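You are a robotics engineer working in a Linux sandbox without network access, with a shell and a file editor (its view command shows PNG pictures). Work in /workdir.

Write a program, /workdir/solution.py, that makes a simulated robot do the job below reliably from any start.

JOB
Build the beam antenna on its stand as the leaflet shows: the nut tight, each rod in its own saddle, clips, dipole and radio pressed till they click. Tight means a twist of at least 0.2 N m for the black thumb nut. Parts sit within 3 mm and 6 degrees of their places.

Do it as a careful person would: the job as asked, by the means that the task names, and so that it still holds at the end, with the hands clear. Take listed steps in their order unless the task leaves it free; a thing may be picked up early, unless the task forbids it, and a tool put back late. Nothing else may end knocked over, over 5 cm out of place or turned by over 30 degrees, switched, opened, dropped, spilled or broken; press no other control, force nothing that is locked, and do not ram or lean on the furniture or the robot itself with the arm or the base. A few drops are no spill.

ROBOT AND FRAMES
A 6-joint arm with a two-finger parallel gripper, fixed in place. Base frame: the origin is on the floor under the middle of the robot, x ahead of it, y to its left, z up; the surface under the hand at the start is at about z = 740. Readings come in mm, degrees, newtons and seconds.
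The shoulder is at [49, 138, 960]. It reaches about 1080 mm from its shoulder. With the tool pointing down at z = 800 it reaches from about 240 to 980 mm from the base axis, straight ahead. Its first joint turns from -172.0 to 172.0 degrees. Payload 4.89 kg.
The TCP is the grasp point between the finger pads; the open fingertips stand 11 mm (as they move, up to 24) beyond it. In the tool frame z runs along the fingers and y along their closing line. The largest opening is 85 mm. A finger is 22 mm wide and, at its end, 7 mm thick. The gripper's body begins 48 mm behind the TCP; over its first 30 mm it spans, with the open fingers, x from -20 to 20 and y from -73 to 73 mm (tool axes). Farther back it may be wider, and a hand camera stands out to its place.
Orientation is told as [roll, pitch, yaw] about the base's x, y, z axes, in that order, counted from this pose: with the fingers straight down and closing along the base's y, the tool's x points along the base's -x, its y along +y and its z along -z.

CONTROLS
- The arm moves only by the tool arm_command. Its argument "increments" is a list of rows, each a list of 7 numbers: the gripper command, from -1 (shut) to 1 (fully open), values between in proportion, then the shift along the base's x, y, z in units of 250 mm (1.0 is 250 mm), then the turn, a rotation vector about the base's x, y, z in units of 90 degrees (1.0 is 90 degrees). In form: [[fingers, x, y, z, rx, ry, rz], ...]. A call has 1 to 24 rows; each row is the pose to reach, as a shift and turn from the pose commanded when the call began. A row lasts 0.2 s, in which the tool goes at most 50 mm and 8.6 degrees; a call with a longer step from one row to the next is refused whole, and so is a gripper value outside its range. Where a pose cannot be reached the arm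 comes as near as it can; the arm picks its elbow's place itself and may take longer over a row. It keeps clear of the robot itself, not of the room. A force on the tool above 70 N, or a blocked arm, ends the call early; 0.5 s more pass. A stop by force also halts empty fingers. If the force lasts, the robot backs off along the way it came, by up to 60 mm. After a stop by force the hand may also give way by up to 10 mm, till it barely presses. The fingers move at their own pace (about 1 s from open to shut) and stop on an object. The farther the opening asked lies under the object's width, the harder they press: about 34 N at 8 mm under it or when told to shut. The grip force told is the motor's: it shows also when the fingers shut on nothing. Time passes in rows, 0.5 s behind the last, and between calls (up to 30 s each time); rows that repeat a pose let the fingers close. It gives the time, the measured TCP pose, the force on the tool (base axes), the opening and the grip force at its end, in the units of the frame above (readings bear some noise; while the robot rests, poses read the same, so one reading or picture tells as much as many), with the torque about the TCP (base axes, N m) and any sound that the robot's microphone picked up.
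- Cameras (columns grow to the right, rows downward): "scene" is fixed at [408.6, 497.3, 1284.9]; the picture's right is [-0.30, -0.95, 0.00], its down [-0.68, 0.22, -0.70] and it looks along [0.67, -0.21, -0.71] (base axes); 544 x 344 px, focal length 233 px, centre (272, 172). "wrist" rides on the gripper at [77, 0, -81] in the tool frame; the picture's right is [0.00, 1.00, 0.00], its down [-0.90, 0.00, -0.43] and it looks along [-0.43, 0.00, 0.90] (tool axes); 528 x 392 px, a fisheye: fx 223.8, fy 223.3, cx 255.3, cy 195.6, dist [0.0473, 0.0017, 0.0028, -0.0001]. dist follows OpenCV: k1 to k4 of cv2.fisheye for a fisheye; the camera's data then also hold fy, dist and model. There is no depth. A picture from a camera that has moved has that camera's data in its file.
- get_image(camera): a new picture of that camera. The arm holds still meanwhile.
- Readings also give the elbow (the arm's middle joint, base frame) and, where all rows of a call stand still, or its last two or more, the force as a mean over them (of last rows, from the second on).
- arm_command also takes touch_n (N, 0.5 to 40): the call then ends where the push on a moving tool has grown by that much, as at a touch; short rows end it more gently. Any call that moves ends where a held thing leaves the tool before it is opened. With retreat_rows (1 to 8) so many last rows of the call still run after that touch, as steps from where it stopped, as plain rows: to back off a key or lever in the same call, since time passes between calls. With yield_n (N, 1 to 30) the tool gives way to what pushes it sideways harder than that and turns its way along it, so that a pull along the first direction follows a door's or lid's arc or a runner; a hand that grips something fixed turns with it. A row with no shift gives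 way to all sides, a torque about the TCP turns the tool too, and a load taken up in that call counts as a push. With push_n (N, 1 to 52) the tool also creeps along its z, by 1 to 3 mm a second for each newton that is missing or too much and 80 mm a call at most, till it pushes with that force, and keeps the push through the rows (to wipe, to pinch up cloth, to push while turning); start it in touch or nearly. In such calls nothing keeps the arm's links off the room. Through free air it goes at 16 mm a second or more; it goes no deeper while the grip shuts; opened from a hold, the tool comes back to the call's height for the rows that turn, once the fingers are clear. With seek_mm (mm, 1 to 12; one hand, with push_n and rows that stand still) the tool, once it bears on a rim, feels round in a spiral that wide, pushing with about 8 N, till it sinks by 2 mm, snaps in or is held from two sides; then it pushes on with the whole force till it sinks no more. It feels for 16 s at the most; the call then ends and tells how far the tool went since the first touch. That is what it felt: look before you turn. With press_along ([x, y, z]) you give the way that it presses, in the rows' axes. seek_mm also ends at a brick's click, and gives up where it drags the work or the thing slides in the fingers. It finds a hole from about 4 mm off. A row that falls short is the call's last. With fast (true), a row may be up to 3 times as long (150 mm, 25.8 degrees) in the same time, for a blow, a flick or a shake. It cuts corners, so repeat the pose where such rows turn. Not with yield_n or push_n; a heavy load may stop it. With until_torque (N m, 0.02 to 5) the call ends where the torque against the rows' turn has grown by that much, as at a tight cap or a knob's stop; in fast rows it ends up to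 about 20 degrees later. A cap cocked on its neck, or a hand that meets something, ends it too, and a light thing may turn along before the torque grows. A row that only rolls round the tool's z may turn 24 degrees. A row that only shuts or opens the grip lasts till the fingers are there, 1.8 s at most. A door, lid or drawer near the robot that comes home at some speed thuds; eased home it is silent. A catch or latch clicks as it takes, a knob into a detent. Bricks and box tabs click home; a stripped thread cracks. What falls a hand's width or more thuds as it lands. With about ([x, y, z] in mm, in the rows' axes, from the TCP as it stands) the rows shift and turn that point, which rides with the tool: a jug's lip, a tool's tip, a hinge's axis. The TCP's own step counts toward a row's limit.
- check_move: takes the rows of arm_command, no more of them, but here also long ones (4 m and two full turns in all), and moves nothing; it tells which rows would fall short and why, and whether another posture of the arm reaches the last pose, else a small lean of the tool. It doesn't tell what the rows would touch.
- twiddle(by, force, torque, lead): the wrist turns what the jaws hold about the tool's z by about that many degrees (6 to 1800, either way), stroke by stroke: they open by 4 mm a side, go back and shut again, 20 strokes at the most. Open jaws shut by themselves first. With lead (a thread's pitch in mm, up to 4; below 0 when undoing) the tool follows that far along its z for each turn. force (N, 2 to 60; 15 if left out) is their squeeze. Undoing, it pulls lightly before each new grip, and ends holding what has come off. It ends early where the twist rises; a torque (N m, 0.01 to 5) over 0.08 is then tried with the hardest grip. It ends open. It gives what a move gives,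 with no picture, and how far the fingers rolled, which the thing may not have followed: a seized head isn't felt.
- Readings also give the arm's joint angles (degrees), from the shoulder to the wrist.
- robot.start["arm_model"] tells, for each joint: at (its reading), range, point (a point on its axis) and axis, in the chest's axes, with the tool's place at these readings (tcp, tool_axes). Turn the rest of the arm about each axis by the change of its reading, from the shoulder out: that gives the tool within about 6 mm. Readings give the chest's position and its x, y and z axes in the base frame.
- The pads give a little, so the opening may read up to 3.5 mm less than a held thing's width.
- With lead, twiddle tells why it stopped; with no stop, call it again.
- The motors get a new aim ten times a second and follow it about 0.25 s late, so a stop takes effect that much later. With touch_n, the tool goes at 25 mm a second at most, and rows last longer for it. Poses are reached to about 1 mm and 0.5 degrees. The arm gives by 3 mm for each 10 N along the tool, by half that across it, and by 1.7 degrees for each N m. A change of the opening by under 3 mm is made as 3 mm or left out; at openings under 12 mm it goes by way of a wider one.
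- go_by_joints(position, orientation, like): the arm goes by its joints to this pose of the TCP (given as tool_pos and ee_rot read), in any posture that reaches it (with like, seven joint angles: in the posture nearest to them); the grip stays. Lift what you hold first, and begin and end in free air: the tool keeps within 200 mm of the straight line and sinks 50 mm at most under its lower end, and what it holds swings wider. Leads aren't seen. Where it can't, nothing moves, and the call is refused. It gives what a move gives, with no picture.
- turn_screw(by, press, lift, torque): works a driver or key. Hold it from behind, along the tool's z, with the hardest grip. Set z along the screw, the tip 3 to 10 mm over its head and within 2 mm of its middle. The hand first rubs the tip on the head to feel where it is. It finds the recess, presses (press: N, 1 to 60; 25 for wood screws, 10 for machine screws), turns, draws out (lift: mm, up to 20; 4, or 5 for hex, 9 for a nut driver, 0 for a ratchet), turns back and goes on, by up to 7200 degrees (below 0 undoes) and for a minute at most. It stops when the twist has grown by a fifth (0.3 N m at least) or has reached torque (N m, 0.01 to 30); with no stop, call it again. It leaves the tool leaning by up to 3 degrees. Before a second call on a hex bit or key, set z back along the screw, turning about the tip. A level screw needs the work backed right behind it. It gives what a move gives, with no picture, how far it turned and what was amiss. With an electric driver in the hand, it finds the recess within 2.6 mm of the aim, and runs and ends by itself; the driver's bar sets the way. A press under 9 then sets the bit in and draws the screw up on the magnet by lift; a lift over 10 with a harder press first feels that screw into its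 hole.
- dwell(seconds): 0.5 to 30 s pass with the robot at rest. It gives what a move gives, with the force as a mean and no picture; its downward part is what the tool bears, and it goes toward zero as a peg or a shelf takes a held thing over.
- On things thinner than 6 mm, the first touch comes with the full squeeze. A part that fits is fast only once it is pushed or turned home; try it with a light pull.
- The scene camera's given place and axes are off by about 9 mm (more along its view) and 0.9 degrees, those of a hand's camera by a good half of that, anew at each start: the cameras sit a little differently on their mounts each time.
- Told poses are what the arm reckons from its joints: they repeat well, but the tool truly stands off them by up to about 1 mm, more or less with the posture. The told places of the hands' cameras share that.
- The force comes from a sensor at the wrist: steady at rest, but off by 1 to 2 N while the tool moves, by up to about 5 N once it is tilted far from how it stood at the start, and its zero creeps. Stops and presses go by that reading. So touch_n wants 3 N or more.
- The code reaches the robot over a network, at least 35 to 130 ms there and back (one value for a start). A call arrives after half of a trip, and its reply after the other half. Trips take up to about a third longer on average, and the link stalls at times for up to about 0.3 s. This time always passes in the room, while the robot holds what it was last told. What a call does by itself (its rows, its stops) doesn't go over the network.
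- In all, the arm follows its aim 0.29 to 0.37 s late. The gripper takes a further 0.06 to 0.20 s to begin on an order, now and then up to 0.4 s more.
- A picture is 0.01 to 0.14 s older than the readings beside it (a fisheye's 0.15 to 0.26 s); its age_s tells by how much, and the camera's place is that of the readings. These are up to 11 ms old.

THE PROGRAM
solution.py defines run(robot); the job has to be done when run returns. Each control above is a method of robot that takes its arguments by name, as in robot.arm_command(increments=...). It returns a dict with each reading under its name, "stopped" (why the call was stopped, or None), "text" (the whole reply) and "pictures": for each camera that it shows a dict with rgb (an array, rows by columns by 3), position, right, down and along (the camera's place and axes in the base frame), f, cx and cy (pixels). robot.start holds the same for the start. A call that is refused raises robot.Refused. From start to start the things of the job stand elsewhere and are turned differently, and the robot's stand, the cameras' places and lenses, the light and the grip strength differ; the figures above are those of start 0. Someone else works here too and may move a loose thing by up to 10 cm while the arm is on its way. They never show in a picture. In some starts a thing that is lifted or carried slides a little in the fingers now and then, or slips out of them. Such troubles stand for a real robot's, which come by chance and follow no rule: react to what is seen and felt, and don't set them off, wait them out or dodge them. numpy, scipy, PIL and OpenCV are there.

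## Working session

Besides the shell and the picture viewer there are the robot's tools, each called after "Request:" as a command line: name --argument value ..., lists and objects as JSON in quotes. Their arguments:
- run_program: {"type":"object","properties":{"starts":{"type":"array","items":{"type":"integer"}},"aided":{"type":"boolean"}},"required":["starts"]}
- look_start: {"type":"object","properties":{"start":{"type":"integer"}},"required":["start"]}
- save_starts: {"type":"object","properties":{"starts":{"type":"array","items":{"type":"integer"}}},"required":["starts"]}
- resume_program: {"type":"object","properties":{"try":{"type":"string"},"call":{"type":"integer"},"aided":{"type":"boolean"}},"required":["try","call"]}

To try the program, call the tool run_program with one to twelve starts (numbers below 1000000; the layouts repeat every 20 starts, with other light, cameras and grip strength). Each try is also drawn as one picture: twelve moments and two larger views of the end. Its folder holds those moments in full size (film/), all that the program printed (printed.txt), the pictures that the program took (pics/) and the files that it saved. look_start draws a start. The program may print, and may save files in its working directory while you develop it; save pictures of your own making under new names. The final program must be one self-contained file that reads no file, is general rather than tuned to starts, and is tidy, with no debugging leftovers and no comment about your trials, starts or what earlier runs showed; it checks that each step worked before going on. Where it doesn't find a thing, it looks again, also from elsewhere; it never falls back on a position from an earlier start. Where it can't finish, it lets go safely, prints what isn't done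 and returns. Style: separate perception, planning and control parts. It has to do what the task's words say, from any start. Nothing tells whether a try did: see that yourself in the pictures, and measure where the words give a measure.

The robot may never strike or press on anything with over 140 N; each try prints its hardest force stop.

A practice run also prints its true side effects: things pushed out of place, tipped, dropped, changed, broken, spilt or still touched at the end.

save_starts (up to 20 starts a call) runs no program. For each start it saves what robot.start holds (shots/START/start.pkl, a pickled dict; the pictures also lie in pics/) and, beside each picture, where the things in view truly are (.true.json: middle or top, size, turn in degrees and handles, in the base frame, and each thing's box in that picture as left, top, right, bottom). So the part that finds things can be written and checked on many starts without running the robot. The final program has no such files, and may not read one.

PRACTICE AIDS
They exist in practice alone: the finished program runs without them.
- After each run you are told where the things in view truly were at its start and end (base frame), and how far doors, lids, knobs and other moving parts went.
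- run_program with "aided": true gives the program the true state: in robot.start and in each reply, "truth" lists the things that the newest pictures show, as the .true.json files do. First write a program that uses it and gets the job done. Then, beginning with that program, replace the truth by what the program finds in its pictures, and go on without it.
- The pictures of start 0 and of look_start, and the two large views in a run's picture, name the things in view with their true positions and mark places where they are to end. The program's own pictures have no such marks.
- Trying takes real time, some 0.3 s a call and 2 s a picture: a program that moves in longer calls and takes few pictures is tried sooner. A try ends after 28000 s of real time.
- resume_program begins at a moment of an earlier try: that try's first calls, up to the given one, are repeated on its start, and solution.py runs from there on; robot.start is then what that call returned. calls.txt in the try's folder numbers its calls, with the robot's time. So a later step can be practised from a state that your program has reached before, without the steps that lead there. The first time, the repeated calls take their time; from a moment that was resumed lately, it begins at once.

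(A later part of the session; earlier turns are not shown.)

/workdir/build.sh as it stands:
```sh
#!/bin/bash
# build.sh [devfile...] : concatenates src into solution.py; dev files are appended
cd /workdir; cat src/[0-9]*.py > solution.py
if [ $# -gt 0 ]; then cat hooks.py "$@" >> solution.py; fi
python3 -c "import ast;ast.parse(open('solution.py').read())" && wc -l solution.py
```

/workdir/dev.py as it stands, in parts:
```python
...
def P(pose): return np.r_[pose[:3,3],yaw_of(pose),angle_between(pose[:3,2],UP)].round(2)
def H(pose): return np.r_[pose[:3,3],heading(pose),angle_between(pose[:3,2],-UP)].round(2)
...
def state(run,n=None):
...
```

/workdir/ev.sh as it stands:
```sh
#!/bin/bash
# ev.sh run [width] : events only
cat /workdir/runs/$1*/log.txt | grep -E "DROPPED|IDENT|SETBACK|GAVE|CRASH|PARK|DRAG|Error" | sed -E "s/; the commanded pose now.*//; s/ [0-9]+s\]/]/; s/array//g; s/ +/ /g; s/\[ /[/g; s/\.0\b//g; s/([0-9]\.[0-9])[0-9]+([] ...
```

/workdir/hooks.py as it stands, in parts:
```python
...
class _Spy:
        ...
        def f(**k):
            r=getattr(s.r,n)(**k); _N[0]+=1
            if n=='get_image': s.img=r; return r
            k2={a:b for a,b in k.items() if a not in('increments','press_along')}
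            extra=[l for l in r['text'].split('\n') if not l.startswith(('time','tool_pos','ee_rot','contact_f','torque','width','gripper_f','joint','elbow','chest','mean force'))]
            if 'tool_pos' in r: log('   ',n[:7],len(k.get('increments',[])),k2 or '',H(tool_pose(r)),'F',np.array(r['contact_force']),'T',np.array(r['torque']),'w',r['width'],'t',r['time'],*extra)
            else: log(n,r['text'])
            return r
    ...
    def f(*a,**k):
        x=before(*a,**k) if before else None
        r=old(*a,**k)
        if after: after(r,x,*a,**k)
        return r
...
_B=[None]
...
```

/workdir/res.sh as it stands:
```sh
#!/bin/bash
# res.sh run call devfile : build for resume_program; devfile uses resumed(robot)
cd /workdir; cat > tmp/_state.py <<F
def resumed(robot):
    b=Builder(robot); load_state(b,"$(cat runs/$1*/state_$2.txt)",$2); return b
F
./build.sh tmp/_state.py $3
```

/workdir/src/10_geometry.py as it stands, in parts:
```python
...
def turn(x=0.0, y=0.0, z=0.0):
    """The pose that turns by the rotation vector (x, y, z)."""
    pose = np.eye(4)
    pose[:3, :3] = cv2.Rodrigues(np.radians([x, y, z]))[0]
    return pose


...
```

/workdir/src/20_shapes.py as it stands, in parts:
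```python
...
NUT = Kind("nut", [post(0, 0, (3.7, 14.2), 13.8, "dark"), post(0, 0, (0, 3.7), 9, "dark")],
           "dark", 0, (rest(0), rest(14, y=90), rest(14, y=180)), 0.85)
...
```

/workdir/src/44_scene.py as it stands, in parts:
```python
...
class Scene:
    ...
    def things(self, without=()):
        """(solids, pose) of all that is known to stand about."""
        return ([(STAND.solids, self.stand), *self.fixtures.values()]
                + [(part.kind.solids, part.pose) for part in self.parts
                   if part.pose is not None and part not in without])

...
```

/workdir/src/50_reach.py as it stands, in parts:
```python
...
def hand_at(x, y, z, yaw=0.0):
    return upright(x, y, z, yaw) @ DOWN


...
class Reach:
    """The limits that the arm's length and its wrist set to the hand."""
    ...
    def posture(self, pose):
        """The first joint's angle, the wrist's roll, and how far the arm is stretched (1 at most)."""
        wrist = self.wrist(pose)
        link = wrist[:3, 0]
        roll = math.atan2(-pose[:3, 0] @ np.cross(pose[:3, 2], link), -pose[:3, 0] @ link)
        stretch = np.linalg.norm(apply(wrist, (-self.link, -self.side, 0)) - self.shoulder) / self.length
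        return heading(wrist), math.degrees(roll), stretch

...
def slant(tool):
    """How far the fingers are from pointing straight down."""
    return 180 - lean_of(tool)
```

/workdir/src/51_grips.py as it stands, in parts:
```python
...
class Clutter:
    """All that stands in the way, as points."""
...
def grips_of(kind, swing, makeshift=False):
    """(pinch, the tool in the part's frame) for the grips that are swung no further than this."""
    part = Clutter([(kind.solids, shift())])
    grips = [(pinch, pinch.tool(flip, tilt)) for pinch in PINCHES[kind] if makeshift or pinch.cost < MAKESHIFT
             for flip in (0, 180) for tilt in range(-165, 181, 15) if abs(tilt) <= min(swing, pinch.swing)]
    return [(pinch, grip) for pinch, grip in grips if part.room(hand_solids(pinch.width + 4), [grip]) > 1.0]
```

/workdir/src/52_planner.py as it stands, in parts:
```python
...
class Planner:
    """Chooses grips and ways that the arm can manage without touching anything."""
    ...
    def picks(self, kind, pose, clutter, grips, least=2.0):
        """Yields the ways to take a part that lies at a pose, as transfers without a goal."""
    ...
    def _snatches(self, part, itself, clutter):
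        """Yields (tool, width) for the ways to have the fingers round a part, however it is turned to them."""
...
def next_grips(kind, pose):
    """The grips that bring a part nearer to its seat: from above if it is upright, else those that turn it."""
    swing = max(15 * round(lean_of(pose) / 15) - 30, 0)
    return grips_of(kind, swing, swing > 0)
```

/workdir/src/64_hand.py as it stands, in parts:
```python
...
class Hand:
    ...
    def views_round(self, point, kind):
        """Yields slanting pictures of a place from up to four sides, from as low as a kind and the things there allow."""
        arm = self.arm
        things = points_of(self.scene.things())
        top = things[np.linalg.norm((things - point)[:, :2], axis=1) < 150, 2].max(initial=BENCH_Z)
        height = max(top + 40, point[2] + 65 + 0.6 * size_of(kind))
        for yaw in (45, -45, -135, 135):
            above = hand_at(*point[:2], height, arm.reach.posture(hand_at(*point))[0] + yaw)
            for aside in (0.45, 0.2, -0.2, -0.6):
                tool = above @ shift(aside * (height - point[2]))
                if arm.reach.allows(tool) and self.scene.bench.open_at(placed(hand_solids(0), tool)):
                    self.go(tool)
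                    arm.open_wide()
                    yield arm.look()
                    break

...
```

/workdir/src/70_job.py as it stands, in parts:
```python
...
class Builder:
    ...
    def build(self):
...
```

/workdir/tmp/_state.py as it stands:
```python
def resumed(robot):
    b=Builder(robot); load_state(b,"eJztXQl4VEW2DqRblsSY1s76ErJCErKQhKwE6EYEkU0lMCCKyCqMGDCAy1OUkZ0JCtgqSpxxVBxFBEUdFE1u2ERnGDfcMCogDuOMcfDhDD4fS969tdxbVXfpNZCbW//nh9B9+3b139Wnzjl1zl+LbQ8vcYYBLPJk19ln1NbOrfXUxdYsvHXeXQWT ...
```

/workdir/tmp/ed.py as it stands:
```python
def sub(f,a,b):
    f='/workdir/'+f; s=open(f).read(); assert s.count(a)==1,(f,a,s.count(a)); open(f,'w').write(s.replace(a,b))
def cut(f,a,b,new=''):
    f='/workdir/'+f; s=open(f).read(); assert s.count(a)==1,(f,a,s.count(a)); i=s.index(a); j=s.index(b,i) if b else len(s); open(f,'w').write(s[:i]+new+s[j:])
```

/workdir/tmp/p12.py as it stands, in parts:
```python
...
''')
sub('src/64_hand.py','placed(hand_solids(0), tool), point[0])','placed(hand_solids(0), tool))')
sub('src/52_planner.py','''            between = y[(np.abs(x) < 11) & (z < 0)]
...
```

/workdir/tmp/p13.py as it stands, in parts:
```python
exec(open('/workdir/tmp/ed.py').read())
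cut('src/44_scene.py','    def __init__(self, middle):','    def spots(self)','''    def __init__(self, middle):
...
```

```bash
cd /workdir && ls runs/019_start101/state_3[56]* runs/019_start109/state_1[234]*; cat > tmp/r1.py <<'E'
def run(robot):
    b=resumed(robot); _B[0]=b
    todo=[p for p in b.scene.parts if not p.fast]
    for p in todo[1:]:
        if p.pose is not None: b.scene.fixtures[id(p)]=(p.kind.solids,p.pose)
        b.scene.parts.remove(p)
    b.build()
E
./res.sh 019_start101 366 tmp/r1.py
```

```text
runs/019_start101/state_366.txt
runs/019_start109/state_129.txt
2265 solution.py
```

Request:
resume_program --try "019_start101" --call 366 --aided true

```text
start 101: the program ran to its end; ended at 919 s after 48 calls; force stops 0; side effects: none; picture: runs/020_start101/film.png
truly, at the start (base frame, mm): antenna boom middle [765.0, 381.0, 755.0], turned -93.0 degrees; red antenna rod middle [654.0, 144.0, 759.0], turned -90.0 degrees; yellow antenna rod middle [653.0, 252.0, 759.0], turned -90.0 degrees; green antenna rod middle [654.0, 108.0, 759.0], turned -90.0 degrees; blue antenna rod middle [653.0, 216.0, 759.0], turned -90.0 degrees; purple antenna rod middle [654.0, 180.0, 759.0], turned -90.0 degrees; black thumb nut middle [550.0, 193.0, 747.0], turned 24.0 degrees; orange rod clip middle [597.0, 596.0, 747.0], turned -78.0 degrees; orange rod clip middle [558.0, 540.0, 747.0], turned -78.0 degrees; orange rod clip middle [541.0, 448.0, 747.0], turned -99.0 degrees; orange rod clip middle [498.0, 497.0, 747.0], turned -64.0 degrees; orange rod clip middle [560.0, 304.0, 747.0], turned -92.0 degrees; white dipole block middle [796.0, -4.0, 750.0], turned 86.0 degrees; teal link radio middle [807.0, 126.0, 773.0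], turned -111.0 degrees; rod rest middle [654.0, 179.0, 750.0], turned -90.0 degrees
truly, at the end (base frame, mm): antenna boom middle [620.0, 440.0, 809.0], turned -90.0 degrees; red antenna rod middle [619.0, 590.0, 814.0], turned -90.0 degrees; yellow antenna rod middle [619.0, 480.0, 814.0], turned -89.0 degrees; green antenna rod middle [620.0, 398.0, 814.0], turned -90.0 degrees; blue antenna rod middle [620.0, 344.0, 814.0], turned -90.0 degrees; purple antenna rod middle [654.0, 180.0, 759.0], turned -90.0 degrees; black thumb nut middle [620.0, 440.0, 816.0], turned -85.0 degrees; orange rod clip middle [496.0, 604.0, 747.0], turned -124.0 degrees; orange rod clip middle [485.0, 440.0, 747.0], turned 149.0 degrees; orange rod clip middle [464.0, 380.0, 747.0], turned -100.0 degrees; orange rod clip middle [498.0, 497.0, 747.0], turned -64.0 degrees; orange rod clip middle [547.0, 251.0, 747.0], turned -96.0 degrees; white dipole block middle [796.0, -4.0, 750.0], turned 86.0 degrees; teal link radio middle [807.0, 126.0, 773.0], turned -111.0 degrees; rod rest middle [654.0, 180.0, 750.0], turned -90.0 degrees; plug stand middle [807.0, 126.0, 748.0], turned -111.0 degrees
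The antenna is built.
```

```bash
cd /workdir && ./ev.sh 019_start101 150 | grep -E "purple" | head -12; ./res.sh 019_start109 129 tmp/r1.py
```

```text
[835 v208] DROPPED purple rod [613.8 234.7 859.5 0.6 0.2]
[867 v221] SETBACK the purple rod isn't to be seen
[894 v234] SETBACK the purple rod isn't to be seen
[894 v234] GAVE UP purple rod
2265 solution.py
```

Request:
resume_program --try "019_start109" --call 129 --aided true

```text
start 109: the program ran to its end; ended at 1999 s after 677 calls; force stops 0; side effects: none; picture: runs/021_start109/film.png
truly, at the start (base frame, mm): antenna boom middle [876.0, 433.0, 755.0], turned -82.0 degrees; red antenna rod middle [717.0, 181.0, 759.0], turned -79.0 degrees; yellow antenna rod middle [696.0, 287.0, 759.0], turned -79.0 degrees; green antenna rod middle [724.0, 145.0, 759.0], turned -79.0 degrees; blue antenna rod middle [703.0, 251.0, 759.0], turned -79.0 degrees; purple antenna rod middle [710.0, 216.0, 759.0], turned -79.0 degrees; black thumb nut middle [779.0, 349.0, 747.0], turned -157.0 degrees; orange rod clip middle [708.0, 551.0, 747.0], turned -96.0 degrees; orange rod clip middle [649.0, 543.0, 747.0], turned -94.0 degrees; orange rod clip middle [696.0, 368.0, 747.0], turned -107.0 degrees; orange rod clip middle [617.0, 479.0, 747.0], turned -92.0 degrees; orange rod clip middle [657.0, 393.0, 747.0], turned -94.0 degrees; white dipole block middle [801.0, 13.0, 750.0], turned 151.0 degrees; teal link radio middle [919.0, 90.0, 773.0], turned -79.0 degrees; rod rest middle [710.0, 216.0, 750.0], turned -79.0 degrees
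truly, at the end (base frame, mm): antenna boom middle [770.0, 440.0, 810.0], turned -90.0 degrees; red antenna rod middle [717.0, 181.0, 759.0], turned -79.0 degrees; yellow antenna rod middle [855.0, 172.0, 746.0], turned -33.0 degrees; green antenna rod middle [724.0, 145.0, 759.0], turned -79.0 degrees; blue antenna rod middle [703.0, 251.0, 759.0], turned -79.0 degrees; purple antenna rod middle [710.0, 216.0, 759.0], turned -79.0 degrees; black thumb nut middle [818.0, 620.0, 753.0], turned 87.0 degrees; orange rod clip middle [949.0, 453.0, 748.0], turned 174.0 degrees; orange rod clip middle [649.0, 543.0, 747.0], turned -94.0 degrees; orange rod clip middle [630.0, 604.0, 747.0], turned -152.0 degrees; orange rod clip middle [617.0, 479.0, 747.0], turned -92.0 degrees; orange rod clip middle [657.0, 393.0, 747.0], turned -94.0 degrees; white dipole block middle [801.0, 13.0, 750.0], turned 151.0 degrees; teal link radio middle [919.0, 90.0, 773.0], turned -79.0 degrees; plug stand middle [919.0, 90.0, 748.0], turned -79.0 degrees; rod rest middle [710.0, 216.0, 750.0], turned -79.0 degrees
Setback: the nut isn't to be seen.
Setback: the nut isn't to be seen.
Setback: the nut isn't to be seen.
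Setback: the nut isn't to be seen.
Setback: the nut isn't to be seen.
Setback: the nut isn't to be seen.
Setback: the nut isn't to be seen.
Setback: the nut isn't to be seen.
Not done: nut.
```

```bash
cd /workdir && python3 - <<'E'
exec(open('/workdir/tmp/ed.py').read())
sub('src/64_hand.py','for aside in (0.45, 0.2, -0.2, -0.6):','for aside in (0.45, 0.2, -0.2, -0.6, 0.9, -1.1, 1.3):')
E
./res.sh 019_start109 129 tmp/r1.py
```

```text
2265 solution.py
```

Request:
resume_program --try "019_start109" --call 129 --aided true

```text
start 109: the program ran to its end; ended at 605 s after 141 calls; force stops 0; side effects: none; picture: runs/022_start109/film.png
truly, at the start (base frame, mm): antenna boom middle [876.0, 433.0, 755.0], turned -82.0 degrees; red antenna rod middle [717.0, 181.0, 759.0], turned -79.0 degrees; yellow antenna rod middle [696.0, 287.0, 759.0], turned -79.0 degrees; green antenna rod middle [724.0, 145.0, 759.0], turned -79.0 degrees; blue antenna rod middle [703.0, 251.0, 759.0], turned -79.0 degrees; purple antenna rod middle [710.0, 216.0, 759.0], turned -79.0 degrees; black thumb nut middle [779.0, 349.0, 747.0], turned -157.0 degrees; orange rod clip middle [708.0, 551.0, 747.0], turned -96.0 degrees; orange rod clip middle [649.0, 543.0, 747.0], turned -94.0 degrees; orange rod clip middle [696.0, 368.0, 747.0], turned -107.0 degrees; orange rod clip middle [617.0, 479.0, 747.0], turned -92.0 degrees; orange rod clip middle [657.0, 393.0, 747.0], turned -94.0 degrees; white dipole block middle [801.0, 13.0, 750.0], turned 151.0 degrees; teal link radio middle [919.0, 90.0, 773.0], turned -79.0 degrees; rod rest middle [710.0, 216.0, 750.0], turned -79.0 degrees
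truly, at the end (base frame, mm): antenna boom middle [770.0, 440.0, 810.0], turned -90.0 degrees; red antenna rod middle [717.0, 181.0, 759.0], turned -79.0 degrees; yellow antenna rod middle [855.0, 172.0, 746.0], turned -33.0 degrees; green antenna rod middle [724.0, 145.0, 759.0], turned -79.0 degrees; blue antenna rod middle [703.0, 251.0, 759.0], turned -79.0 degrees; purple antenna rod middle [710.0, 216.0, 759.0], turned -79.0 degrees; black thumb nut middle [818.0, 620.0, 753.0], turned 87.0 degrees; orange rod clip middle [949.0, 453.0, 748.0], turned 174.0 degrees; orange rod clip middle [649.0, 543.0, 747.0], turned -94.0 degrees; orange rod clip middle [630.0, 604.0, 747.0], turned -152.0 degrees; orange rod clip middle [617.0, 479.0, 747.0], turned -92.0 degrees; orange rod clip middle [657.0, 393.0, 747.0], turned -94.0 degrees; white dipole block middle [801.0, 13.0, 750.0], turned 151.0 degrees; teal link radio middle [919.0, 90.0, 773.0], turned -79.0 degrees; rod rest middle [710.0, 216.0, 750.0], turned -79.0 degrees; leaflet middle [1119.0, 341.0, 873.0], turned -98.0 degrees
Setback: the nut can't be brought to its seat.
Setback: the nut can't be brought to its seat.
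Setback: the nut can't be brought to its seat.
Setback: the nut can't be brought to its seat.
Setback: the nut can't be brought to its seat.
Setback: the nut can't be brought to its seat.
Setback: the nut can't be brought to its seat.
Setback: the nut can't be brought to its seat.
Not done: nut.
```

```bash
cd /workdir && ./ev.sh 022_start109 150 | head -8; ls runs/022_start109/state_* | head -3; cat > tmp/t10.py <<'E'
exec(open('/workdir/dev.py').read())
RE=Reach(pickle.load(open('shots/0/start.pkl','rb')))
fs=sorted(int(f.split('_')[-1][:-4]) for f in glob.glob('runs/022_start109/state_*'))
sc=state('022_start109',fs[1]); pl=Planner(RE,sc); p=sc.parts[1]; print(P(p.pose),p.pose[:3,2])
cl=Clutter(sc.things([p]))
for nm,g in (('next',next_grips(NUT,p.pose)),('all',grips_of(NUT,180,True))):
    pk=list(pl.picks(NUT,p.pose,cl,g)); print(nm,len(g),len(pk),[(H(w.source@w.grip)[3:].round(),round(slant(w.grip))) for w in pk[:6]])
print(len(list(pl._snatches(p,Clutter([(NUT.solids,p.pose)]),cl))))
for t in (0,15,30,45): 
    tool=hand_at(818,620,770,0)@turn(y=-t); print(t,tool[:3,2].round(2),np.round(RE.posture(tool),3))
E
OMP_NUM_THREADS=1 python3 tmp/t10.py
```

```text
[141 v4] IDENT nut False [1] [771. 439. 810.] None 0.00/0 TRUTH [([818 620 753] 87 90)]
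[158 v11] IDENT nut False [8] [738. 291. 837.] None 0.00/0 TRUTH [([818 620 753] 87 90)]
[172 v16] IDENT nut True [13] [800. 590. 811.] (([817.9  619.1 753.9]) ([1.  -0.0 0. ])) 0.93/198 TRUTH [([818 620 753] 87 90)]
[178 v19] IDENT nut True [17] [818. 619. 754.] (([818.1 619.3 754.1 ]) ([1.  -0.0 -0. ])) 0.95/138 TRUTH [([818 620 753] 87 90)]
[178 v19] PARK nut [811.0 619.7 754.1 -3.3 90. ]
[178 v19] PARK nut [811.0 619.7 754.1 -3.3 90. ]
[178 v19] SETBACK the nut can't be brought to its seat
[191 v25] IDENT nut True [23] [813. 615. 769.] (([818.1 619.1 754.0]) ([1.  -0.0 0. ])) 0.93/155 TRUTH [([818 620 753] 87 90)]
runs/022_start109/state_129.txt
runs/022_start109/state_178.txt
runs/022_start109/state_191.txtTraceback (most recent call last):
  File "/workdir/tmp/t10.py", line 4, in <module>
    sc=state('022_start109',fs[1]); pl=Planner(RE,sc); p=sc.parts[1]; print(P(p.pose),p.pose[:3,2])
                                                                            ~^^^^^^^^
  File "<string>", line 65, in P
TypeError: 'NoneType' object is not subscriptable
```

```bash
cd /workdir && sed -i "s/p=sc.parts\[1\]; /p=sc.parts[1]; p.pose=shift(811,619.7,754.1)@turn(z=-3)@turn(y=90); /" tmp/t10.py && OMP_NUM_THREADS=1 python3 tmp/t10.py
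```

```text
[811.  619.7 754.1  -3.   90. ] [ 1.   -0.05  0.  ]
next 18 0 []
all 48 0 []
0
0 [ 0.  0. -1.] [31.42 31.42  1.07]
15 [ 0.26  0.   -0.97] [33.45 32.55  1.01]
30 [ 0.5   0.   -0.87] [35.56 31.76  0.96]
45 [ 0.71  0.   -0.71] [37.55 28.52  0.94]
```

```bash
cd /workdir && ls runs/019_start104 | grep -vE "^v[0-9]|^state" ; ls runs/019_start104/film | head -30
rm -rf tmp/src_022; cp -r src tmp/src_022; ./build.sh tmp/none.py
```

```text
calls.txt
film
film.png
log.txt
pics
printed.txt
solution.py
00_0s.png
01_56s.png
02_104s.png
03_153s.png
04_229s.png
05_348s.png
06_535s.png
07_741s.png
08_913s.png
09_1071s.png
10_1320s.png
11_1501s.png
2257 solution.py
```

Request:
run_program --starts '[120,121,122,123,124,125,126,127,128,129,130,131]' --aided true

```text
start 120: the program ran to its end; ended at 900 s after 442 calls; force stops 0; side effects: none; picture: runs/023_start120/film.png
truly, at the start (base frame, mm): antenna boom middle [811.0, 306.0, 755.0], turned -81.0 degrees; red antenna rod middle [634.0, 73.0, 759.0], turned -52.0 degrees; yellow antenna rod middle [568.0, 158.0, 759.0], turned -52.0 degrees; green antenna rod middle [656.0, 44.0, 759.0], turned -52.0 degrees; blue antenna rod middle [590.0, 130.0, 759.0], turned -52.0 degrees; purple antenna rod middle [612.0, 101.0, 759.0], turned -52.0 degrees; black thumb nut middle [591.0, 401.0, 747.0], turned -23.0 degrees; orange rod clip middle [636.0, 565.0, 747.0], turned -112.0 degrees; orange rod clip middle [568.0, 477.0, 747.0], turned -70.0 degrees; orange rod clip middle [549.0, 534.0, 747.0], turned -68.0 degrees; orange rod clip middle [511.0, 463.0, 747.0], turned -73.0 degrees; orange rod clip middle [513.0, 277.0, 747.0], turned -92.0 degrees; white dipole block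 middle [676.0, 293.0, 750.0], turned 73.0 degrees; teal link radio middle [923.0, 115.0, 773.0], turned -123.0 degrees
truly, at the end (base frame, mm): antenna boom middle [670.0, 390.0, 809.0], turned -90.0 degrees; red antenna rod middle [670.0, 539.0, 814.0], turned -90.0 degrees; yellow antenna rod middle [671.0, 430.0, 814.0], turned -90.0 degrees; green antenna rod middle [671.0, 348.0, 814.0], turned -90.0 degrees; blue antenna rod middle [670.0, 294.0, 814.0], turned -90.0 degrees; purple antenna rod middle [671.0, 240.0, 814.0], turned -90.0 degrees; black thumb nut middle [670.0, 390.0, 816.0], turned -125.0 degrees; orange rod clip middle [670.0, 294.0, 825.0], turned -90.0 degrees; orange rod clip middle [670.0, 348.0, 825.0], turned -90.0 degrees; orange rod clip middle [670.0, 430.0, 825.0], turned -90.0 degrees; orange rod clip middle [670.0, 240.0, 825.0], turned -90.0 degrees; orange rod clip middle [670.0, 540.0, 825.0], turned -90.0 degrees; white dipole block middle [670.0, 485.0, 822.0], turned 90.0 degrees; teal link radio middle [670.0, 485.0, 849.0], turned -92.0 degrees; rod rest middle [612.0, 101.0, 750.0], turned -52.0 degrees; leaflet middle [1007.0, 379.0, 873.0], turned -85.0 degrees
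Setback: the clip isn't between the fingers.
Setback: the boom isn't where it was seen.
Setback: the clip has slid too far in the fingers.
Setback: the clip has slid too far in the fingers.
Setback: the clip has slid too far in the fingers.
The antenna is built.

start 121: the program ran to its end; ended at 666 s after 342 calls; force stops 0; side effects: none; picture: runs/023_start121/film.png
truly, at the start (base frame, mm): antenna boom middle [765.0, 381.0, 755.0], turned -92.0 degrees; red antenna rod middle [654.0, 144.0, 759.0], turned -90.0 degrees; yellow antenna rod middle [653.0, 252.0, 759.0], turned -90.0 degrees; green antenna rod middle [654.0, 108.0, 759.0], turned -90.0 degrees; blue antenna rod middle [653.0, 216.0, 759.0], turned -90.0 degrees; purple antenna rod middle [654.0, 180.0, 759.0], turned -90.0 degrees; black thumb nut middle [550.0, 193.0, 747.0], turned 24.0 degrees; orange rod clip middle [596.0, 596.0, 747.0], turned -78.0 degrees; orange rod clip middle [558.0, 540.0, 747.0], turned -78.0 degrees; orange rod clip middle [540.0, 448.0, 747.0], turned -99.0 degrees; orange rod clip middle [498.0, 497.0, 747.0], turned -64.0 degrees; orange rod clip middle [560.0, 304.0, 747.0], turned -92.0 degrees; white dipole block middle [796.0, -4.0, 750.0], turned 86.0 degrees; teal link radio middle [807.0, 126.0, 773.0], turned -111.0 degrees; teal cell middle [755.0, -248.0, 755.0], turned -90.0 degrees; teal cell middle [755.0, -293.0, 755.0], turned -90.0 degrees
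truly, at the end (base frame, mm): antenna boom middle [620.0, 440.0, 809.0], turned -90.0 degrees; red antenna rod middle [621.0, 590.0, 814.0], turned -90.0 degrees; yellow antenna rod middle [621.0, 480.0, 814.0], turned -90.0 degrees; green antenna rod middle [620.0, 398.0, 814.0], turned -90.0 degrees; blue antenna rod middle [620.0, 344.0, 814.0], turned -90.0 degrees; purple antenna rod middle [620.0, 290.0, 814.0], turned -90.0 degrees; black thumb nut middle [620.0, 440.0, 816.0], turned -56.0 degrees; orange rod clip middle [620.0, 398.0, 825.0], turned -90.0 degrees; orange rod clip middle [620.0, 480.0, 825.0], turned -90.0 degrees; orange rod clip middle [620.0, 344.0, 825.0], turned -90.0 degrees; orange rod clip middle [619.0, 290.0, 825.0], turned -90.0 degrees; orange rod clip middle [621.0, 590.0, 825.0], turned -91.0 degrees; white dipole block middle [621.0, 535.0, 822.0], turned 90.0 degrees; teal link radio middle [621.0, 535.0, 849.0], turned -81.0 degrees; rod rest middle [654.0, 179.0, 750.0], turned -89.0 degrees; plug stand middle [807.0, 126.0, 748.0], turned -111.0 degrees
The antenna is built.

start 122: the program ran to its end; ended at 721 s after 362 calls; force stops 0; side effects: none; picture: runs/023_start122/film.png
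truly, at the start (base frame, mm): antenna boom middle [844.0, 472.0, 755.0], turned -92.0 degrees; red antenna rod middle [596.0, 176.0, 759.0], turned -117.0 degrees; yellow antenna rod middle [644.0, 273.0, 759.0], turned -117.0 degrees; green antenna rod middle [579.0, 144.0, 759.0], turned -117.0 degrees; blue antenna rod middle [628.0, 240.0, 759.0], turned -117.0 degrees; purple antenna rod middle [612.0, 208.0, 759.0], turned -117.0 degrees; black thumb nut middle [722.0, 350.0, 747.0], turned 158.0 degrees; orange rod clip middle [581.0, 501.0, 747.0], turned -126.0 degrees; orange rod clip middle [561.0, 581.0, 747.0], turned -67.0 degrees; orange rod clip middle [536.0, 500.0, 747.0], turned -95.0 degrees; orange rod clip middle [518.0, 404.0, 747.0], turned -87.0 degrees; orange rod clip middle [576.0, 380.0, 747.0], turned -117.0 degrees; white dipole block middle [784.0, 344.0, 750.0], turned 175.0 degrees; teal link radio middle [766.0, 153.0, 773.0], turned -111.0 degrees
truly, at the end (base frame, mm): antenna boom middle [670.0, 440.0, 809.0], turned -90.0 degrees; red antenna rod middle [671.0, 590.0, 814.0], turned -90.0 degrees; yellow antenna rod middle [671.0, 480.0, 814.0], turned -90.0 degrees; green antenna rod middle [671.0, 398.0, 814.0], turned -90.0 degrees; blue antenna rod middle [671.0, 344.0, 814.0], turned -90.0 degrees; purple antenna rod middle [671.0, 290.0, 814.0], turned -90.0 degrees; black thumb nut middle [670.0, 440.0, 816.0], turned 79.0 degrees; orange rod clip middle [670.0, 344.0, 825.0], turned -90.0 degrees; orange rod clip middle [670.0, 590.0, 825.0], turned -90.0 degrees; orange rod clip middle [670.0, 290.0, 825.0], turned -90.0 degrees; orange rod clip middle [670.0, 480.0, 825.0], turned -90.0 degrees; orange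 rod clip middle [670.0, 398.0, 825.0], turned -90.0 degrees; white dipole block middle [670.0, 535.0, 822.0], turned 90.0 degrees; teal link radio middle [670.0, 535.0, 849.0], turned -81.0 degrees; rod rest middle [612.0, 208.0, 750.0], turned -116.0 degrees; plug stand middle [766.0, 153.0, 748.0], turned -111.0 degrees
Setback: stopped in row 5: the held thing left the tool.
The antenna is built.

start 123: the program ran to its end; ended at 671 s after 341 calls; force stops 0; side effects: none; picture: runs/023_start123/film.png
truly, at the start (base frame, mm): antenna boom middle [727.0, 304.0, 755.0], turned -91.0 degrees; red antenna rod middle [609.0, -26.0, 759.0], turned -91.0 degrees; yellow antenna rod middle [610.0, 82.0, 759.0], turned -91.0 degrees; green antenna rod middle [609.0, -62.0, 759.0], turned -91.0 degrees; blue antenna rod middle [610.0, 46.0, 759.0], turned -91.0 degrees; purple antenna rod middle [610.0, 10.0, 759.0], turned -91.0 degrees; black thumb nut middle [662.0, -179.0, 747.0], turned -111.0 degrees; orange rod clip middle [536.0, 384.0, 747.0], turned -118.0 degrees; orange rod clip middle [475.0, 374.0, 747.0], turned -96.0 degrees; orange rod clip middle [565.0, 450.0, 747.0], turned -94.0 degrees; orange rod clip middle [521.0, 279.0, 747.0], turned -105.0 degrees; orange rod clip middle [538.0, 209.0, 747.0], turned -93.0 degrees; white dipole block middle [737.0, 16.0, 750.0], turned 174.0 degrees; teal link radio middle [835.0, -15.0, 773.0], turned -97.0 degrees; rod rest middle [610.0, 9.0, 750.0], turned -91.0 degrees; plug stand middle [835.0, -15.0, 748.0], turned -97.0 degrees
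truly, at the end (base frame, mm): antenna boom middle [620.0, 290.0, 809.0], turned -90.0 degrees; red antenna rod middle [622.0, 440.0, 814.0], turned -90.0 degrees; yellow antenna rod middle [621.0, 330.0, 814.0], turned -90.0 degrees; green antenna rod middle [620.0, 248.0, 814.0], turned -90.0 degrees; blue antenna rod middle [620.0, 194.0, 814.0], turned -90.0 degrees; purple antenna rod middle [619.0, 140.0, 814.0], turned -90.0 degrees; black thumb nut middle [620.0, 290.0, 816.0], turned -162.0 degrees; orange rod clip middle [620.0, 194.0, 825.0], turned -90.0 degrees; orange rod clip middle [620.0, 248.0, 825.0], turned -90.0 degrees; orange rod clip middle [619.0, 140.0, 825.0], turned -90.0 degrees; orange rod clip middle [621.0, 440.0, 825.0], turned -90.0 degrees; orange rod clip middle [620.0, 330.0, 825.0], turned -90.0 degrees; white dipole block middle [621.0, 385.0, 822.0], turned -90.0 degrees; teal link radio middle [621.0, 385.0, 849.0], turned -69.0 degrees; rod rest middle [610.0, 9.0, 750.0], turned -91.0 degrees
Setback: the arm didn't get where it was sent.
The antenna is built.

start 124: the program ran to its end; ended at 712 s after 354 calls; force stops 0; side effects: none; picture: runs/023_start124/film.png
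truly, at the start (base frame, mm): antenna boom middle [841.0, 379.0, 755.0], turned -102.0 degrees; red antenna rod middle [626.0, 173.0, 759.0], turned -116.0 degrees; yellow antenna rod middle [673.0, 270.0, 759.0], turned -116.0 degrees; green antenna rod middle [611.0, 141.0, 759.0], turned -116.0 degrees; blue antenna rod middle [657.0, 238.0, 759.0], turned -116.0 degrees; purple antenna rod middle [642.0, 206.0, 759.0], turned -116.0 degrees; black thumb nut middle [707.0, 468.0, 747.0], turned -39.0 degrees; orange rod clip middle [543.0, 535.0, 747.0], turned -66.0 degrees; orange rod clip middle [578.0, 376.0, 747.0], turned -99.0 degrees; orange rod clip middle [637.0, 470.0, 747.0], turned -85.0 degrees; orange rod clip middle [544.0, 439.0, 747.0], turned -106.0 degrees; orange rod clip middle [514.0, 328.0, 747.0], turned -92.0 degrees; white dipole block middle [774.0, 36.0, 750.0], turned 9.0 degrees; teal link radio middle [910.0, 91.0, 773.0], turned -84.0 degrees
truly, at the end (base frame, mm): antenna boom middle [670.0, 390.0, 809.0], turned -90.0 degrees; red antenna rod middle [671.0, 540.0, 814.0], turned -90.0 degrees; yellow antenna rod middle [670.0, 431.0, 814.0], turned -90.0 degrees; green antenna rod middle [670.0, 348.0, 814.0], turned -90.0 degrees; blue antenna rod middle [671.0, 294.0, 814.0], turned -90.0 degrees; purple antenna rod middle [671.0, 241.0, 814.0], turned -90.0 degrees; black thumb nut middle [670.0, 390.0, 816.0], turned -118.0 degrees; orange rod clip middle [670.0, 430.0, 825.0], turned -90.0 degrees; orange rod clip middle [670.0, 294.0, 825.0], turned -90.0 degrees; orange rod clip middle [670.0, 348.0, 825.0], turned -90.0 degrees; orange rod clip middle [670.0, 240.0, 825.0], turned -90.0 degrees; orange rod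 clip middle [670.0, 540.0, 825.0], turned -90.0 degrees; white dipole block middle [670.0, 485.0, 822.0], turned 90.0 degrees; teal link radio middle [670.0, 485.0, 849.0], turned -54.0 degrees; rod rest middle [642.0, 206.0, 750.0], turned -116.0 degrees
The antenna is built.

start 125: the program ran to its end; ended at 717 s after 348 calls; force stops 0; side effects: none; picture: runs/023_start125/film.png
truly, at the start (base frame, mm): antenna boom middle [837.0, 397.0, 755.0], turned -90.0 degrees; red antenna rod middle [608.0, 58.0, 759.0], turned -116.0 degrees; yellow antenna rod middle [654.0, 156.0, 759.0], turned -116.0 degrees; green antenna rod middle [592.0, 26.0, 759.0], turned -116.0 degrees; blue antenna rod middle [639.0, 123.0, 759.0], turned -116.0 degrees; purple antenna rod middle [623.0, 91.0, 759.0], turned -116.0 degrees; black thumb nut middle [591.0, 388.0, 747.0], turned 119.0 degrees; orange rod clip middle [599.0, 529.0, 747.0], turned -79.0 degrees; orange rod clip middle [537.0, 516.0, 747.0], turned -67.0 degrees; orange rod clip middle [551.0, 459.0, 747.0], turned -114.0 degrees; orange rod clip middle [595.0, 329.0, 747.0], turned -102.0 degrees; white dipole block middle [719.0, 321.0, 750.0], turned -25.0 degrees; teal link radio middle [858.0, 59.0, 773.0], turned -108.0 degrees
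truly, at the end (base frame, mm): antenna boom middle [670.0, 390.0, 809.0], turned -90.0 degrees; red antenna rod middle [671.0, 540.0, 814.0], turned -90.0 degrees; yellow antenna rod middle [670.0, 430.0, 814.0], turned -90.0 degrees; green antenna rod middle [670.0, 348.0, 814.0], turned -90.0 degrees; blue antenna rod middle [670.0, 294.0, 814.0], turned -90.0 degrees; purple antenna rod middle [670.0, 240.0, 814.0], turned -90.0 degrees; black thumb nut middle [670.0, 390.0, 816.0], turned 3.0 degrees; orange rod clip middle [670.0, 348.0, 825.0], turned -90.0 degrees; orange rod clip middle [670.0, 294.0, 825.0], turned -90.0 degrees; orange rod clip middle [670.0, 240.0, 825.0], turned -90.0 degrees; orange rod clip middle [670.0, 430.0, 825.0], turned -90.0 degrees; orange rod clip middle [670.0, 540.0, 825.0], turned -90.0 degrees; white dipole block middle [670.0, 485.0, 822.0], turned -90.0 degrees; teal link radio middle [670.0, 485.0, 849.0], turned -78.0 degrees; rod rest middle [623.0, 90.0, 750.0], turned -116.0 degrees; plug stand middle [858.0, 59.0, 748.0], turned -108.0 degrees
The antenna is built.

start 126: the program ran to its end; ended at 722 s after 357 calls; force stops 0; side effects: none; picture: runs/023_start126/film.png
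truly, at the start (base frame, mm): antenna boom middle [804.0, 423.0, 755.0], turned -98.0 degrees; red antenna rod middle [669.0, 39.0, 759.0], turned -90.0 degrees; yellow antenna rod middle [668.0, 147.0, 759.0], turned -90.0 degrees; green antenna rod middle [669.0, 3.0, 759.0], turned -90.0 degrees; blue antenna rod middle [668.0, 111.0, 759.0], turned -90.0 degrees; purple antenna rod middle [668.0, 75.0, 759.0], turned -90.0 degrees; black thumb nut middle [884.0, -38.0, 747.0], turned -37.0 degrees; orange rod clip middle [654.0, 424.0, 747.0], turned -92.0 degrees; orange rod clip middle [675.0, 494.0, 747.0], turned -72.0 degrees; orange rod clip middle [641.0, 549.0, 747.0], turned -75.0 degrees; orange rod clip middle [651.0, 308.0, 747.0], turned -113.0 degrees; orange rod clip middle [672.0, 197.0, 747.0], turned -110.0 degrees; white dipole block middle [821.0, 76.0, 750.0], turned -8.0 degrees; teal link radio middle [893.0, 126.0, 773.0], turned -93.0 degrees; rod rest middle [668.0, 75.0, 750.0], turned -90.0 degrees
truly, at the end (base frame, mm): antenna boom middle [720.0, 390.0, 809.0], turned -90.0 degrees; red antenna rod middle [719.0, 541.0, 814.0], turned -90.0 degrees; yellow antenna rod middle [719.0, 430.0, 814.0], turned -90.0 degrees; green antenna rod middle [720.0, 349.0, 814.0], turned -90.0 degrees; blue antenna rod middle [720.0, 294.0, 814.0], turned -90.0 degrees; purple antenna rod middle [720.0, 241.0, 814.0], turned -90.0 degrees; black thumb nut middle [720.0, 390.0, 816.0], turned -113.0 degrees; orange rod clip middle [720.0, 294.0, 825.0], turned -90.0 degrees; orange rod clip middle [720.0, 240.0, 825.0], turned -89.0 degrees; orange rod clip middle [720.0, 348.0, 825.0], turned -90.0 degrees; orange rod clip middle [719.0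, 540.0, 825.0], turned -90.0 degrees; orange rod clip middle [719.0, 430.0, 825.0], turned -90.0 degrees; white dipole block middle [719.0, 486.0, 822.0], turned -90.0 degrees; teal link radio middle [719.0, 486.0, 849.0], turned -63.0 degrees; rod rest middle [668.0, 76.0, 750.0], turned -89.0 degrees; plug stand middle [893.0, 126.0, 748.0], turned -93.0 degrees
Setback: the clip isn't between the fingers.
The antenna is built.

start 127: the program ran to its end; ended at 701 s after 356 calls; force stops 0; side effects: none; picture: runs/023_start127/film.png
truly, at the start (base frame, mm): antenna boom middle [867.0, 368.0, 755.0], turned -91.0 degrees; red antenna rod middle [697.0, -16.0, 759.0], turned -108.0 degrees; yellow antenna rod middle [730.0, 87.0, 759.0], turned -108.0 degrees; green antenna rod middle [687.0, -51.0, 759.0], turned -108.0 degrees; blue antenna rod middle [719.0, 52.0, 759.0], turned -108.0 degrees; purple antenna rod middle [708.0, 18.0, 759.0], turned -108.0 degrees; black thumb nut middle [747.0, 154.0, 747.0], turned -15.0 degrees; orange rod clip middle [579.0, 367.0, 747.0], turned -105.0 degrees; orange rod clip middle [594.0, 477.0, 747.0], turned -53.0 degrees; orange rod clip middle [601.0, 426.0, 747.0], turned -93.0 degrees; orange rod clip middle [543.0, 437.0, 747.0], turned -65.0 degrees; orange rod clip middle [592.0, 317.0, 747.0], turned -71.0 degrees; white dipole block middle [667.0, 232.0, 750.0], turned 111.0 degrees; teal link radio middle [831.0, 0.0, 773.0], turned -56.0 degrees
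truly, at the end (base frame, mm): antenna boom middle [670.0, 340.0, 809.0], turned -90.0 degrees; red antenna rod middle [669.0, 490.0, 814.0], turned -89.0 degrees; yellow antenna rod middle [670.0, 380.0, 814.0], turned -90.0 degrees; green antenna rod middle [670.0, 298.0, 814.0], turned -89.0 degrees; blue antenna rod middle [670.0, 244.0, 814.0], turned -90.0 degrees; purple antenna rod middle [671.0, 190.0, 814.0], turned -90.0 degrees; black thumb nut middle [670.0, 340.0, 816.0], turned -100.0 degrees; orange rod clip middle [670.0, 380.0, 825.0], turned -90.0 degrees; orange rod clip middle [671.0, 190.0, 825.0], turned -89.0 degrees; orange rod clip middle [670.0, 298.0, 825.0], turned -90.0 degrees; orange rod clip middle [671.0, 244.0, 825.0], turned -90.0 degrees; orange rod clip middle [669.0, 490.0, 825.0], turned -90.0 degrees; white dipole block middle [670.0, 435.0, 822.0], turned 91.0 degrees; teal link radio middle [670.0, 435.0, 849.0], turned -27.0 degrees; rod rest middle [708.0, 18.0, 750.0], turned -108.0 degrees; plug stand middle [831.0, 0.0, 748.0], turned -56.0 degrees
The antenna is built.

start 128: the program ran to its end; ended at 738 s after 358 calls; force stops 0; side effects: none; picture: runs/023_start128/film.png
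truly, at the start (base frame, mm): antenna boom middle [763.0, 412.0, 755.0], turned -91.0 degrees; red antenna rod middle [639.0, 209.0, 759.0], turned -98.0 degrees; yellow antenna rod middle [654.0, 316.0, 759.0], turned -98.0 degrees; green antenna rod middle [634.0, 173.0, 759.0], turned -98.0 degrees; blue antenna rod middle [649.0, 280.0, 759.0], turned -98.0 degrees; purple antenna rod middle [644.0, 245.0, 759.0], turned -98.0 degrees; black thumb nut middle [605.0, 6.0, 747.0], turned 74.0 degrees; orange rod clip middle [536.0, 546.0, 747.0], turned -112.0 degrees; orange rod clip middle [583.0, 570.0, 747.0], turned -71.0 degrees; orange rod clip middle [525.0, 440.0, 747.0], turned -77.0 degrees; orange rod clip middle [480.0, 495.0, 747.0], turned -68.0 degrees; orange rod clip middle [537.0, 287.0, 747.0], turned -128.0 degrees; white dipole block middle [666.0, 56.0, 750.0], turned -7.0 degrees; teal link radio middle [784.0, 171.0, 773.0], turned -103.0 degrees
truly, at the end (base frame, mm): antenna boom middle [620.0, 440.0, 809.0], turned -90.0 degrees; red antenna rod middle [620.0, 590.0, 814.0], turned -90.0 degrees; yellow antenna rod middle [620.0, 480.0, 814.0], turned -90.0 degrees; green antenna rod middle [620.0, 398.0, 814.0], turned -90.0 degrees; blue antenna rod middle [620.0, 344.0, 814.0], turned -90.0 degrees; purple antenna rod middle [621.0, 290.0, 814.0], turned -90.0 degrees; black thumb nut middle [620.0, 440.0, 816.0], turned -4.0 degrees; orange rod clip middle [620.0, 344.0, 825.0], turned -90.0 degrees; orange rod clip middle [620.0, 398.0, 825.0], turned -90.0 degrees; orange rod clip middle [620.0, 480.0, 825.0], turned -90.0 degrees; orange rod clip middle [620.0, 290.0, 825.0], turned -90.0 degrees; orange rod clip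 middle [619.0, 590.0, 825.0], turned -90.0 degrees; white dipole block middle [620.0, 535.0, 822.0], turned 90.0 degrees; teal link radio middle [620.0, 535.0, 849.0], turned -73.0 degrees; rod rest middle [644.0, 245.0, 750.0], turned -98.0 degrees; plug stand middle [784.0, 171.0, 748.0], turned -103.0 degrees
The antenna is built.

start 129: the program ran to its end; ended at 688 s after 349 calls; force stops 0; side effects: none; picture: runs/023_start129/film.png
truly, at the start (base frame, mm): antenna boom middle [876.0, 434.0, 755.0], turned -82.0 degrees; red antenna rod middle [717.0, 181.0, 759.0], turned -79.0 degrees; yellow antenna rod middle [695.0, 287.0, 759.0], turned -79.0 degrees; green antenna rod middle [724.0, 146.0, 759.0], turned -79.0 degrees; blue antenna rod middle [702.0, 252.0, 759.0], turned -79.0 degrees; purple antenna rod middle [710.0, 216.0, 759.0], turned -79.0 degrees; black thumb nut middle [779.0, 349.0, 747.0], turned -157.0 degrees; orange rod clip middle [708.0, 551.0, 747.0], turned -96.0 degrees; orange rod clip middle [649.0, 543.0, 747.0], turned -94.0 degrees; orange rod clip middle [696.0, 368.0, 747.0], turned -107.0 degrees; orange rod clip middle [617.0, 480.0, 747.0], turned -92.0 degrees; orange rod clip middle [657.0, 393.0, 747.0], turned -94.0 degrees; white dipole block middle [801.0, 14.0, 750.0], turned 151.0 degrees; teal link radio middle [919.0, 91.0, 773.0], turned -79.0 degrees; rod rest middle [710.0, 216.0, 750.0], turned -79.0 degrees
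truly, at the end (base frame, mm): antenna boom middle [770.0, 440.0, 809.0], turned -90.0 degrees; red antenna rod middle [770.0, 590.0, 814.0], turned -91.0 degrees; yellow antenna rod middle [770.0, 481.0, 814.0], turned -90.0 degrees; green antenna rod middle [770.0, 399.0, 814.0], turned -90.0 degrees; blue antenna rod middle [770.0, 345.0, 814.0], turned -90.0 degrees; purple antenna rod middle [770.0, 290.0, 814.0], turned -90.0 degrees; black thumb nut middle [770.0, 440.0, 816.0], turned 84.0 degrees; orange rod clip middle [770.0, 290.0, 825.0], turned 90.0 degrees; orange rod clip middle [770.0, 344.0, 825.0], turned -90.0 degrees; orange rod clip middle [769.0, 590.0, 825.0], turned -90.0 degrees; orange rod clip middle [770.0, 480.0, 825.0], turned -90.0 degrees; orange rod clip middle [770.0, 398.0, 825.0], turned -90.0 degrees; white dipole block middle [769.0, 535.0, 822.0], turned 90.0 degrees; teal link radio middle [769.0, 535.0, 849.0], turned -49.0 degrees; rod rest middle [710.0, 216.0, 750.0], turned -79.0 degrees; plug stand middle [919.0, 91.0, 748.0], turned -79.0 degrees
The antenna is built.

start 130: the program ran to its end; ended at 735 s after 370 calls; force stops 0; side effects: none; picture: runs/023_start130/film.png
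truly, at the start (base frame, mm): antenna boom middle [927.0, 333.0, 755.0], turned -90.0 degrees; red antenna rod middle [736.0, -9.0, 759.0], turned -66.0 degrees; yellow antenna rod middle [691.0, 90.0, 759.0], turned -66.0 degrees; green antenna rod middle [751.0, -41.0, 759.0], turned -66.0 degrees; blue antenna rod middle [706.0, 57.0, 759.0], turned -66.0 degrees; purple antenna rod middle [721.0, 24.0, 759.0], turned -66.0 degrees; black thumb nut middle [774.0, 207.0, 747.0], turned -103.0 degrees; orange rod clip middle [738.0, 464.0, 747.0], turned -61.0 degrees; orange rod clip middle [674.0, 491.0, 747.0], turned -62.0 degrees; orange rod clip middle [696.0, 415.0, 747.0], turned -54.0 degrees; orange rod clip middle [669.0, 314.0, 747.0], turned -117.0 degrees; orange rod clip middle [648.0, 254.0, 747.0], turned -91.0 degrees; white dipole block middle [850.0, 304.0, 750.0], turned -15.0 degrees; teal link radio middle [851.0, -24.0, 773.0], turned -86.0 degrees; rod rest middle [721.0, 24.0, 750.0], turned -66.0 degrees; plug stand middle [851.0, -24.0, 748.0], turned -86.0 degrees
truly, at the end (base frame, mm): antenna boom middle [770.0, 341.0, 809.0], turned -90.0 degrees; red antenna rod middle [770.0, 491.0, 814.0], turned -90.0 degrees; yellow antenna rod middle [770.0, 381.0, 814.0], turned -90.0 degrees; green antenna rod middle [770.0, 299.0, 814.0], turned -90.0 degrees; blue antenna rod middle [770.0, 245.0, 814.0], turned -90.0 degrees; purple antenna rod middle [770.0, 191.0, 814.0], turned -90.0 degrees; black thumb nut middle [770.0, 340.0, 816.0], turned 175.0 degrees; orange rod clip middle [770.0, 299.0, 825.0], turned 90.0 degrees; orange rod clip middle [770.0, 191.0, 825.0], turned -90.0 degrees; orange rod clip middle [770.0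, 245.0, 825.0], turned 90.0 degrees; orange rod clip middle [769.0, 491.0, 825.0], turned -90.0 degrees; orange rod clip middle [770.0, 381.0, 825.0], turned -90.0 degrees; white dipole block middle [769.0, 436.0, 822.0], turned -90.0 degrees; teal link radio middle [769.0, 436.0, 849.0], turned -56.0 degrees; rod rest middle [721.0, 24.0, 750.0], turned -66.0 degrees; plug stand middle [851.0, -24.0, 748.0], turned -86.0 degrees
The antenna is built.

start 131: the program ran to its end; ended at 901 s after 454 calls; force stops 0; side effects: none; picture: runs/023_start131/film.png
truly, at the start (base frame, mm): antenna boom middle [769.0, 245.0, 755.0], turned -84.0 degrees; red antenna rod middle [604.0, -11.0, 759.0], turned -57.0 degrees; yellow antenna rod middle [546.0, 79.0, 759.0], turned -57.0 degrees; green antenna rod middle [624.0, -42.0, 759.0], turned -57.0 degrees; blue antenna rod middle [565.0, 49.0, 759.0], turned -57.0 degrees; purple antenna rod middle [585.0, 19.0, 759.0], turned -57.0 degrees; black thumb nut middle [696.0, 221.0, 747.0], turned -67.0 degrees; orange rod clip middle [645.0, 470.0, 747.0], turned -56.0 degrees; orange rod clip middle [600.0, 497.0, 747.0], turned -106.0 degrees; orange rod clip middle [608.0, 413.0, 747.0], turned -108.0 degrees; orange rod clip middle [611.0, 246.0, 747.0], turned -103.0 degrees; orange rod clip middle [582.0, 298.0, 747.0], turned -55.0 degrees; white dipole block middle [874.0, -8.0, 750.0], turned -91.0 degrees; teal link radio middle [863.0, 79.0, 773.0], turned -106.0 degrees; rod rest middle [585.0, 18.0, 750.0], turned -57.0 degrees; plug stand middle [863.0, 79.0, 748.0], turned -106.0 degrees
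truly, at the end (base frame, mm): antenna boom middle [670.0, 340.0, 809.0], turned -90.0 degrees; red antenna rod middle [670.0, 491.0, 814.0], turned -90.0 degrees; yellow antenna rod middle [670.0, 380.0, 814.0], turned -90.0 degrees; green antenna rod middle [670.0, 298.0, 814.0], turned -90.0 degrees; blue antenna rod middle [669.0, 244.0, 814.0], turned -90.0 degrees; purple antenna rod middle [670.0, 191.0, 814.0], turned -90.0 degrees; black thumb nut middle [670.0, 340.0, 816.0], turned -139.0 degrees; orange rod clip middle [670.0, 298.0, 825.0], turned -90.0 degrees; orange rod clip middle [670.0, 244.0, 825.0], turned -91.0 degrees; orange rod clip middle [669.0, 190.0, 825.0], turned -90.0 degrees; orange rod clip middle [670.0, 490.0, 825.0], turned -90.0 degrees; orange rod clip middle [670.0, 380.0, 825.0], turned 90.0 degrees; white dipole block middle [670.0, 435.0, 822.0], turned -90.0 degrees; teal link radio middle [670.0, 435.0, 849.0], turned -70.0 degrees; rod rest middle [585.0, 19.0, 750.0], turned -57.0 degrees; plug stand middle [863.0, 79.0, 748.0], turned -106.0 degrees
Setback: the nut didn't come up.
Setback: stopped in row 4: the held thing left the tool.
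Setback: stopped in row 7: the held thing left the tool.
The antenna is built.
```

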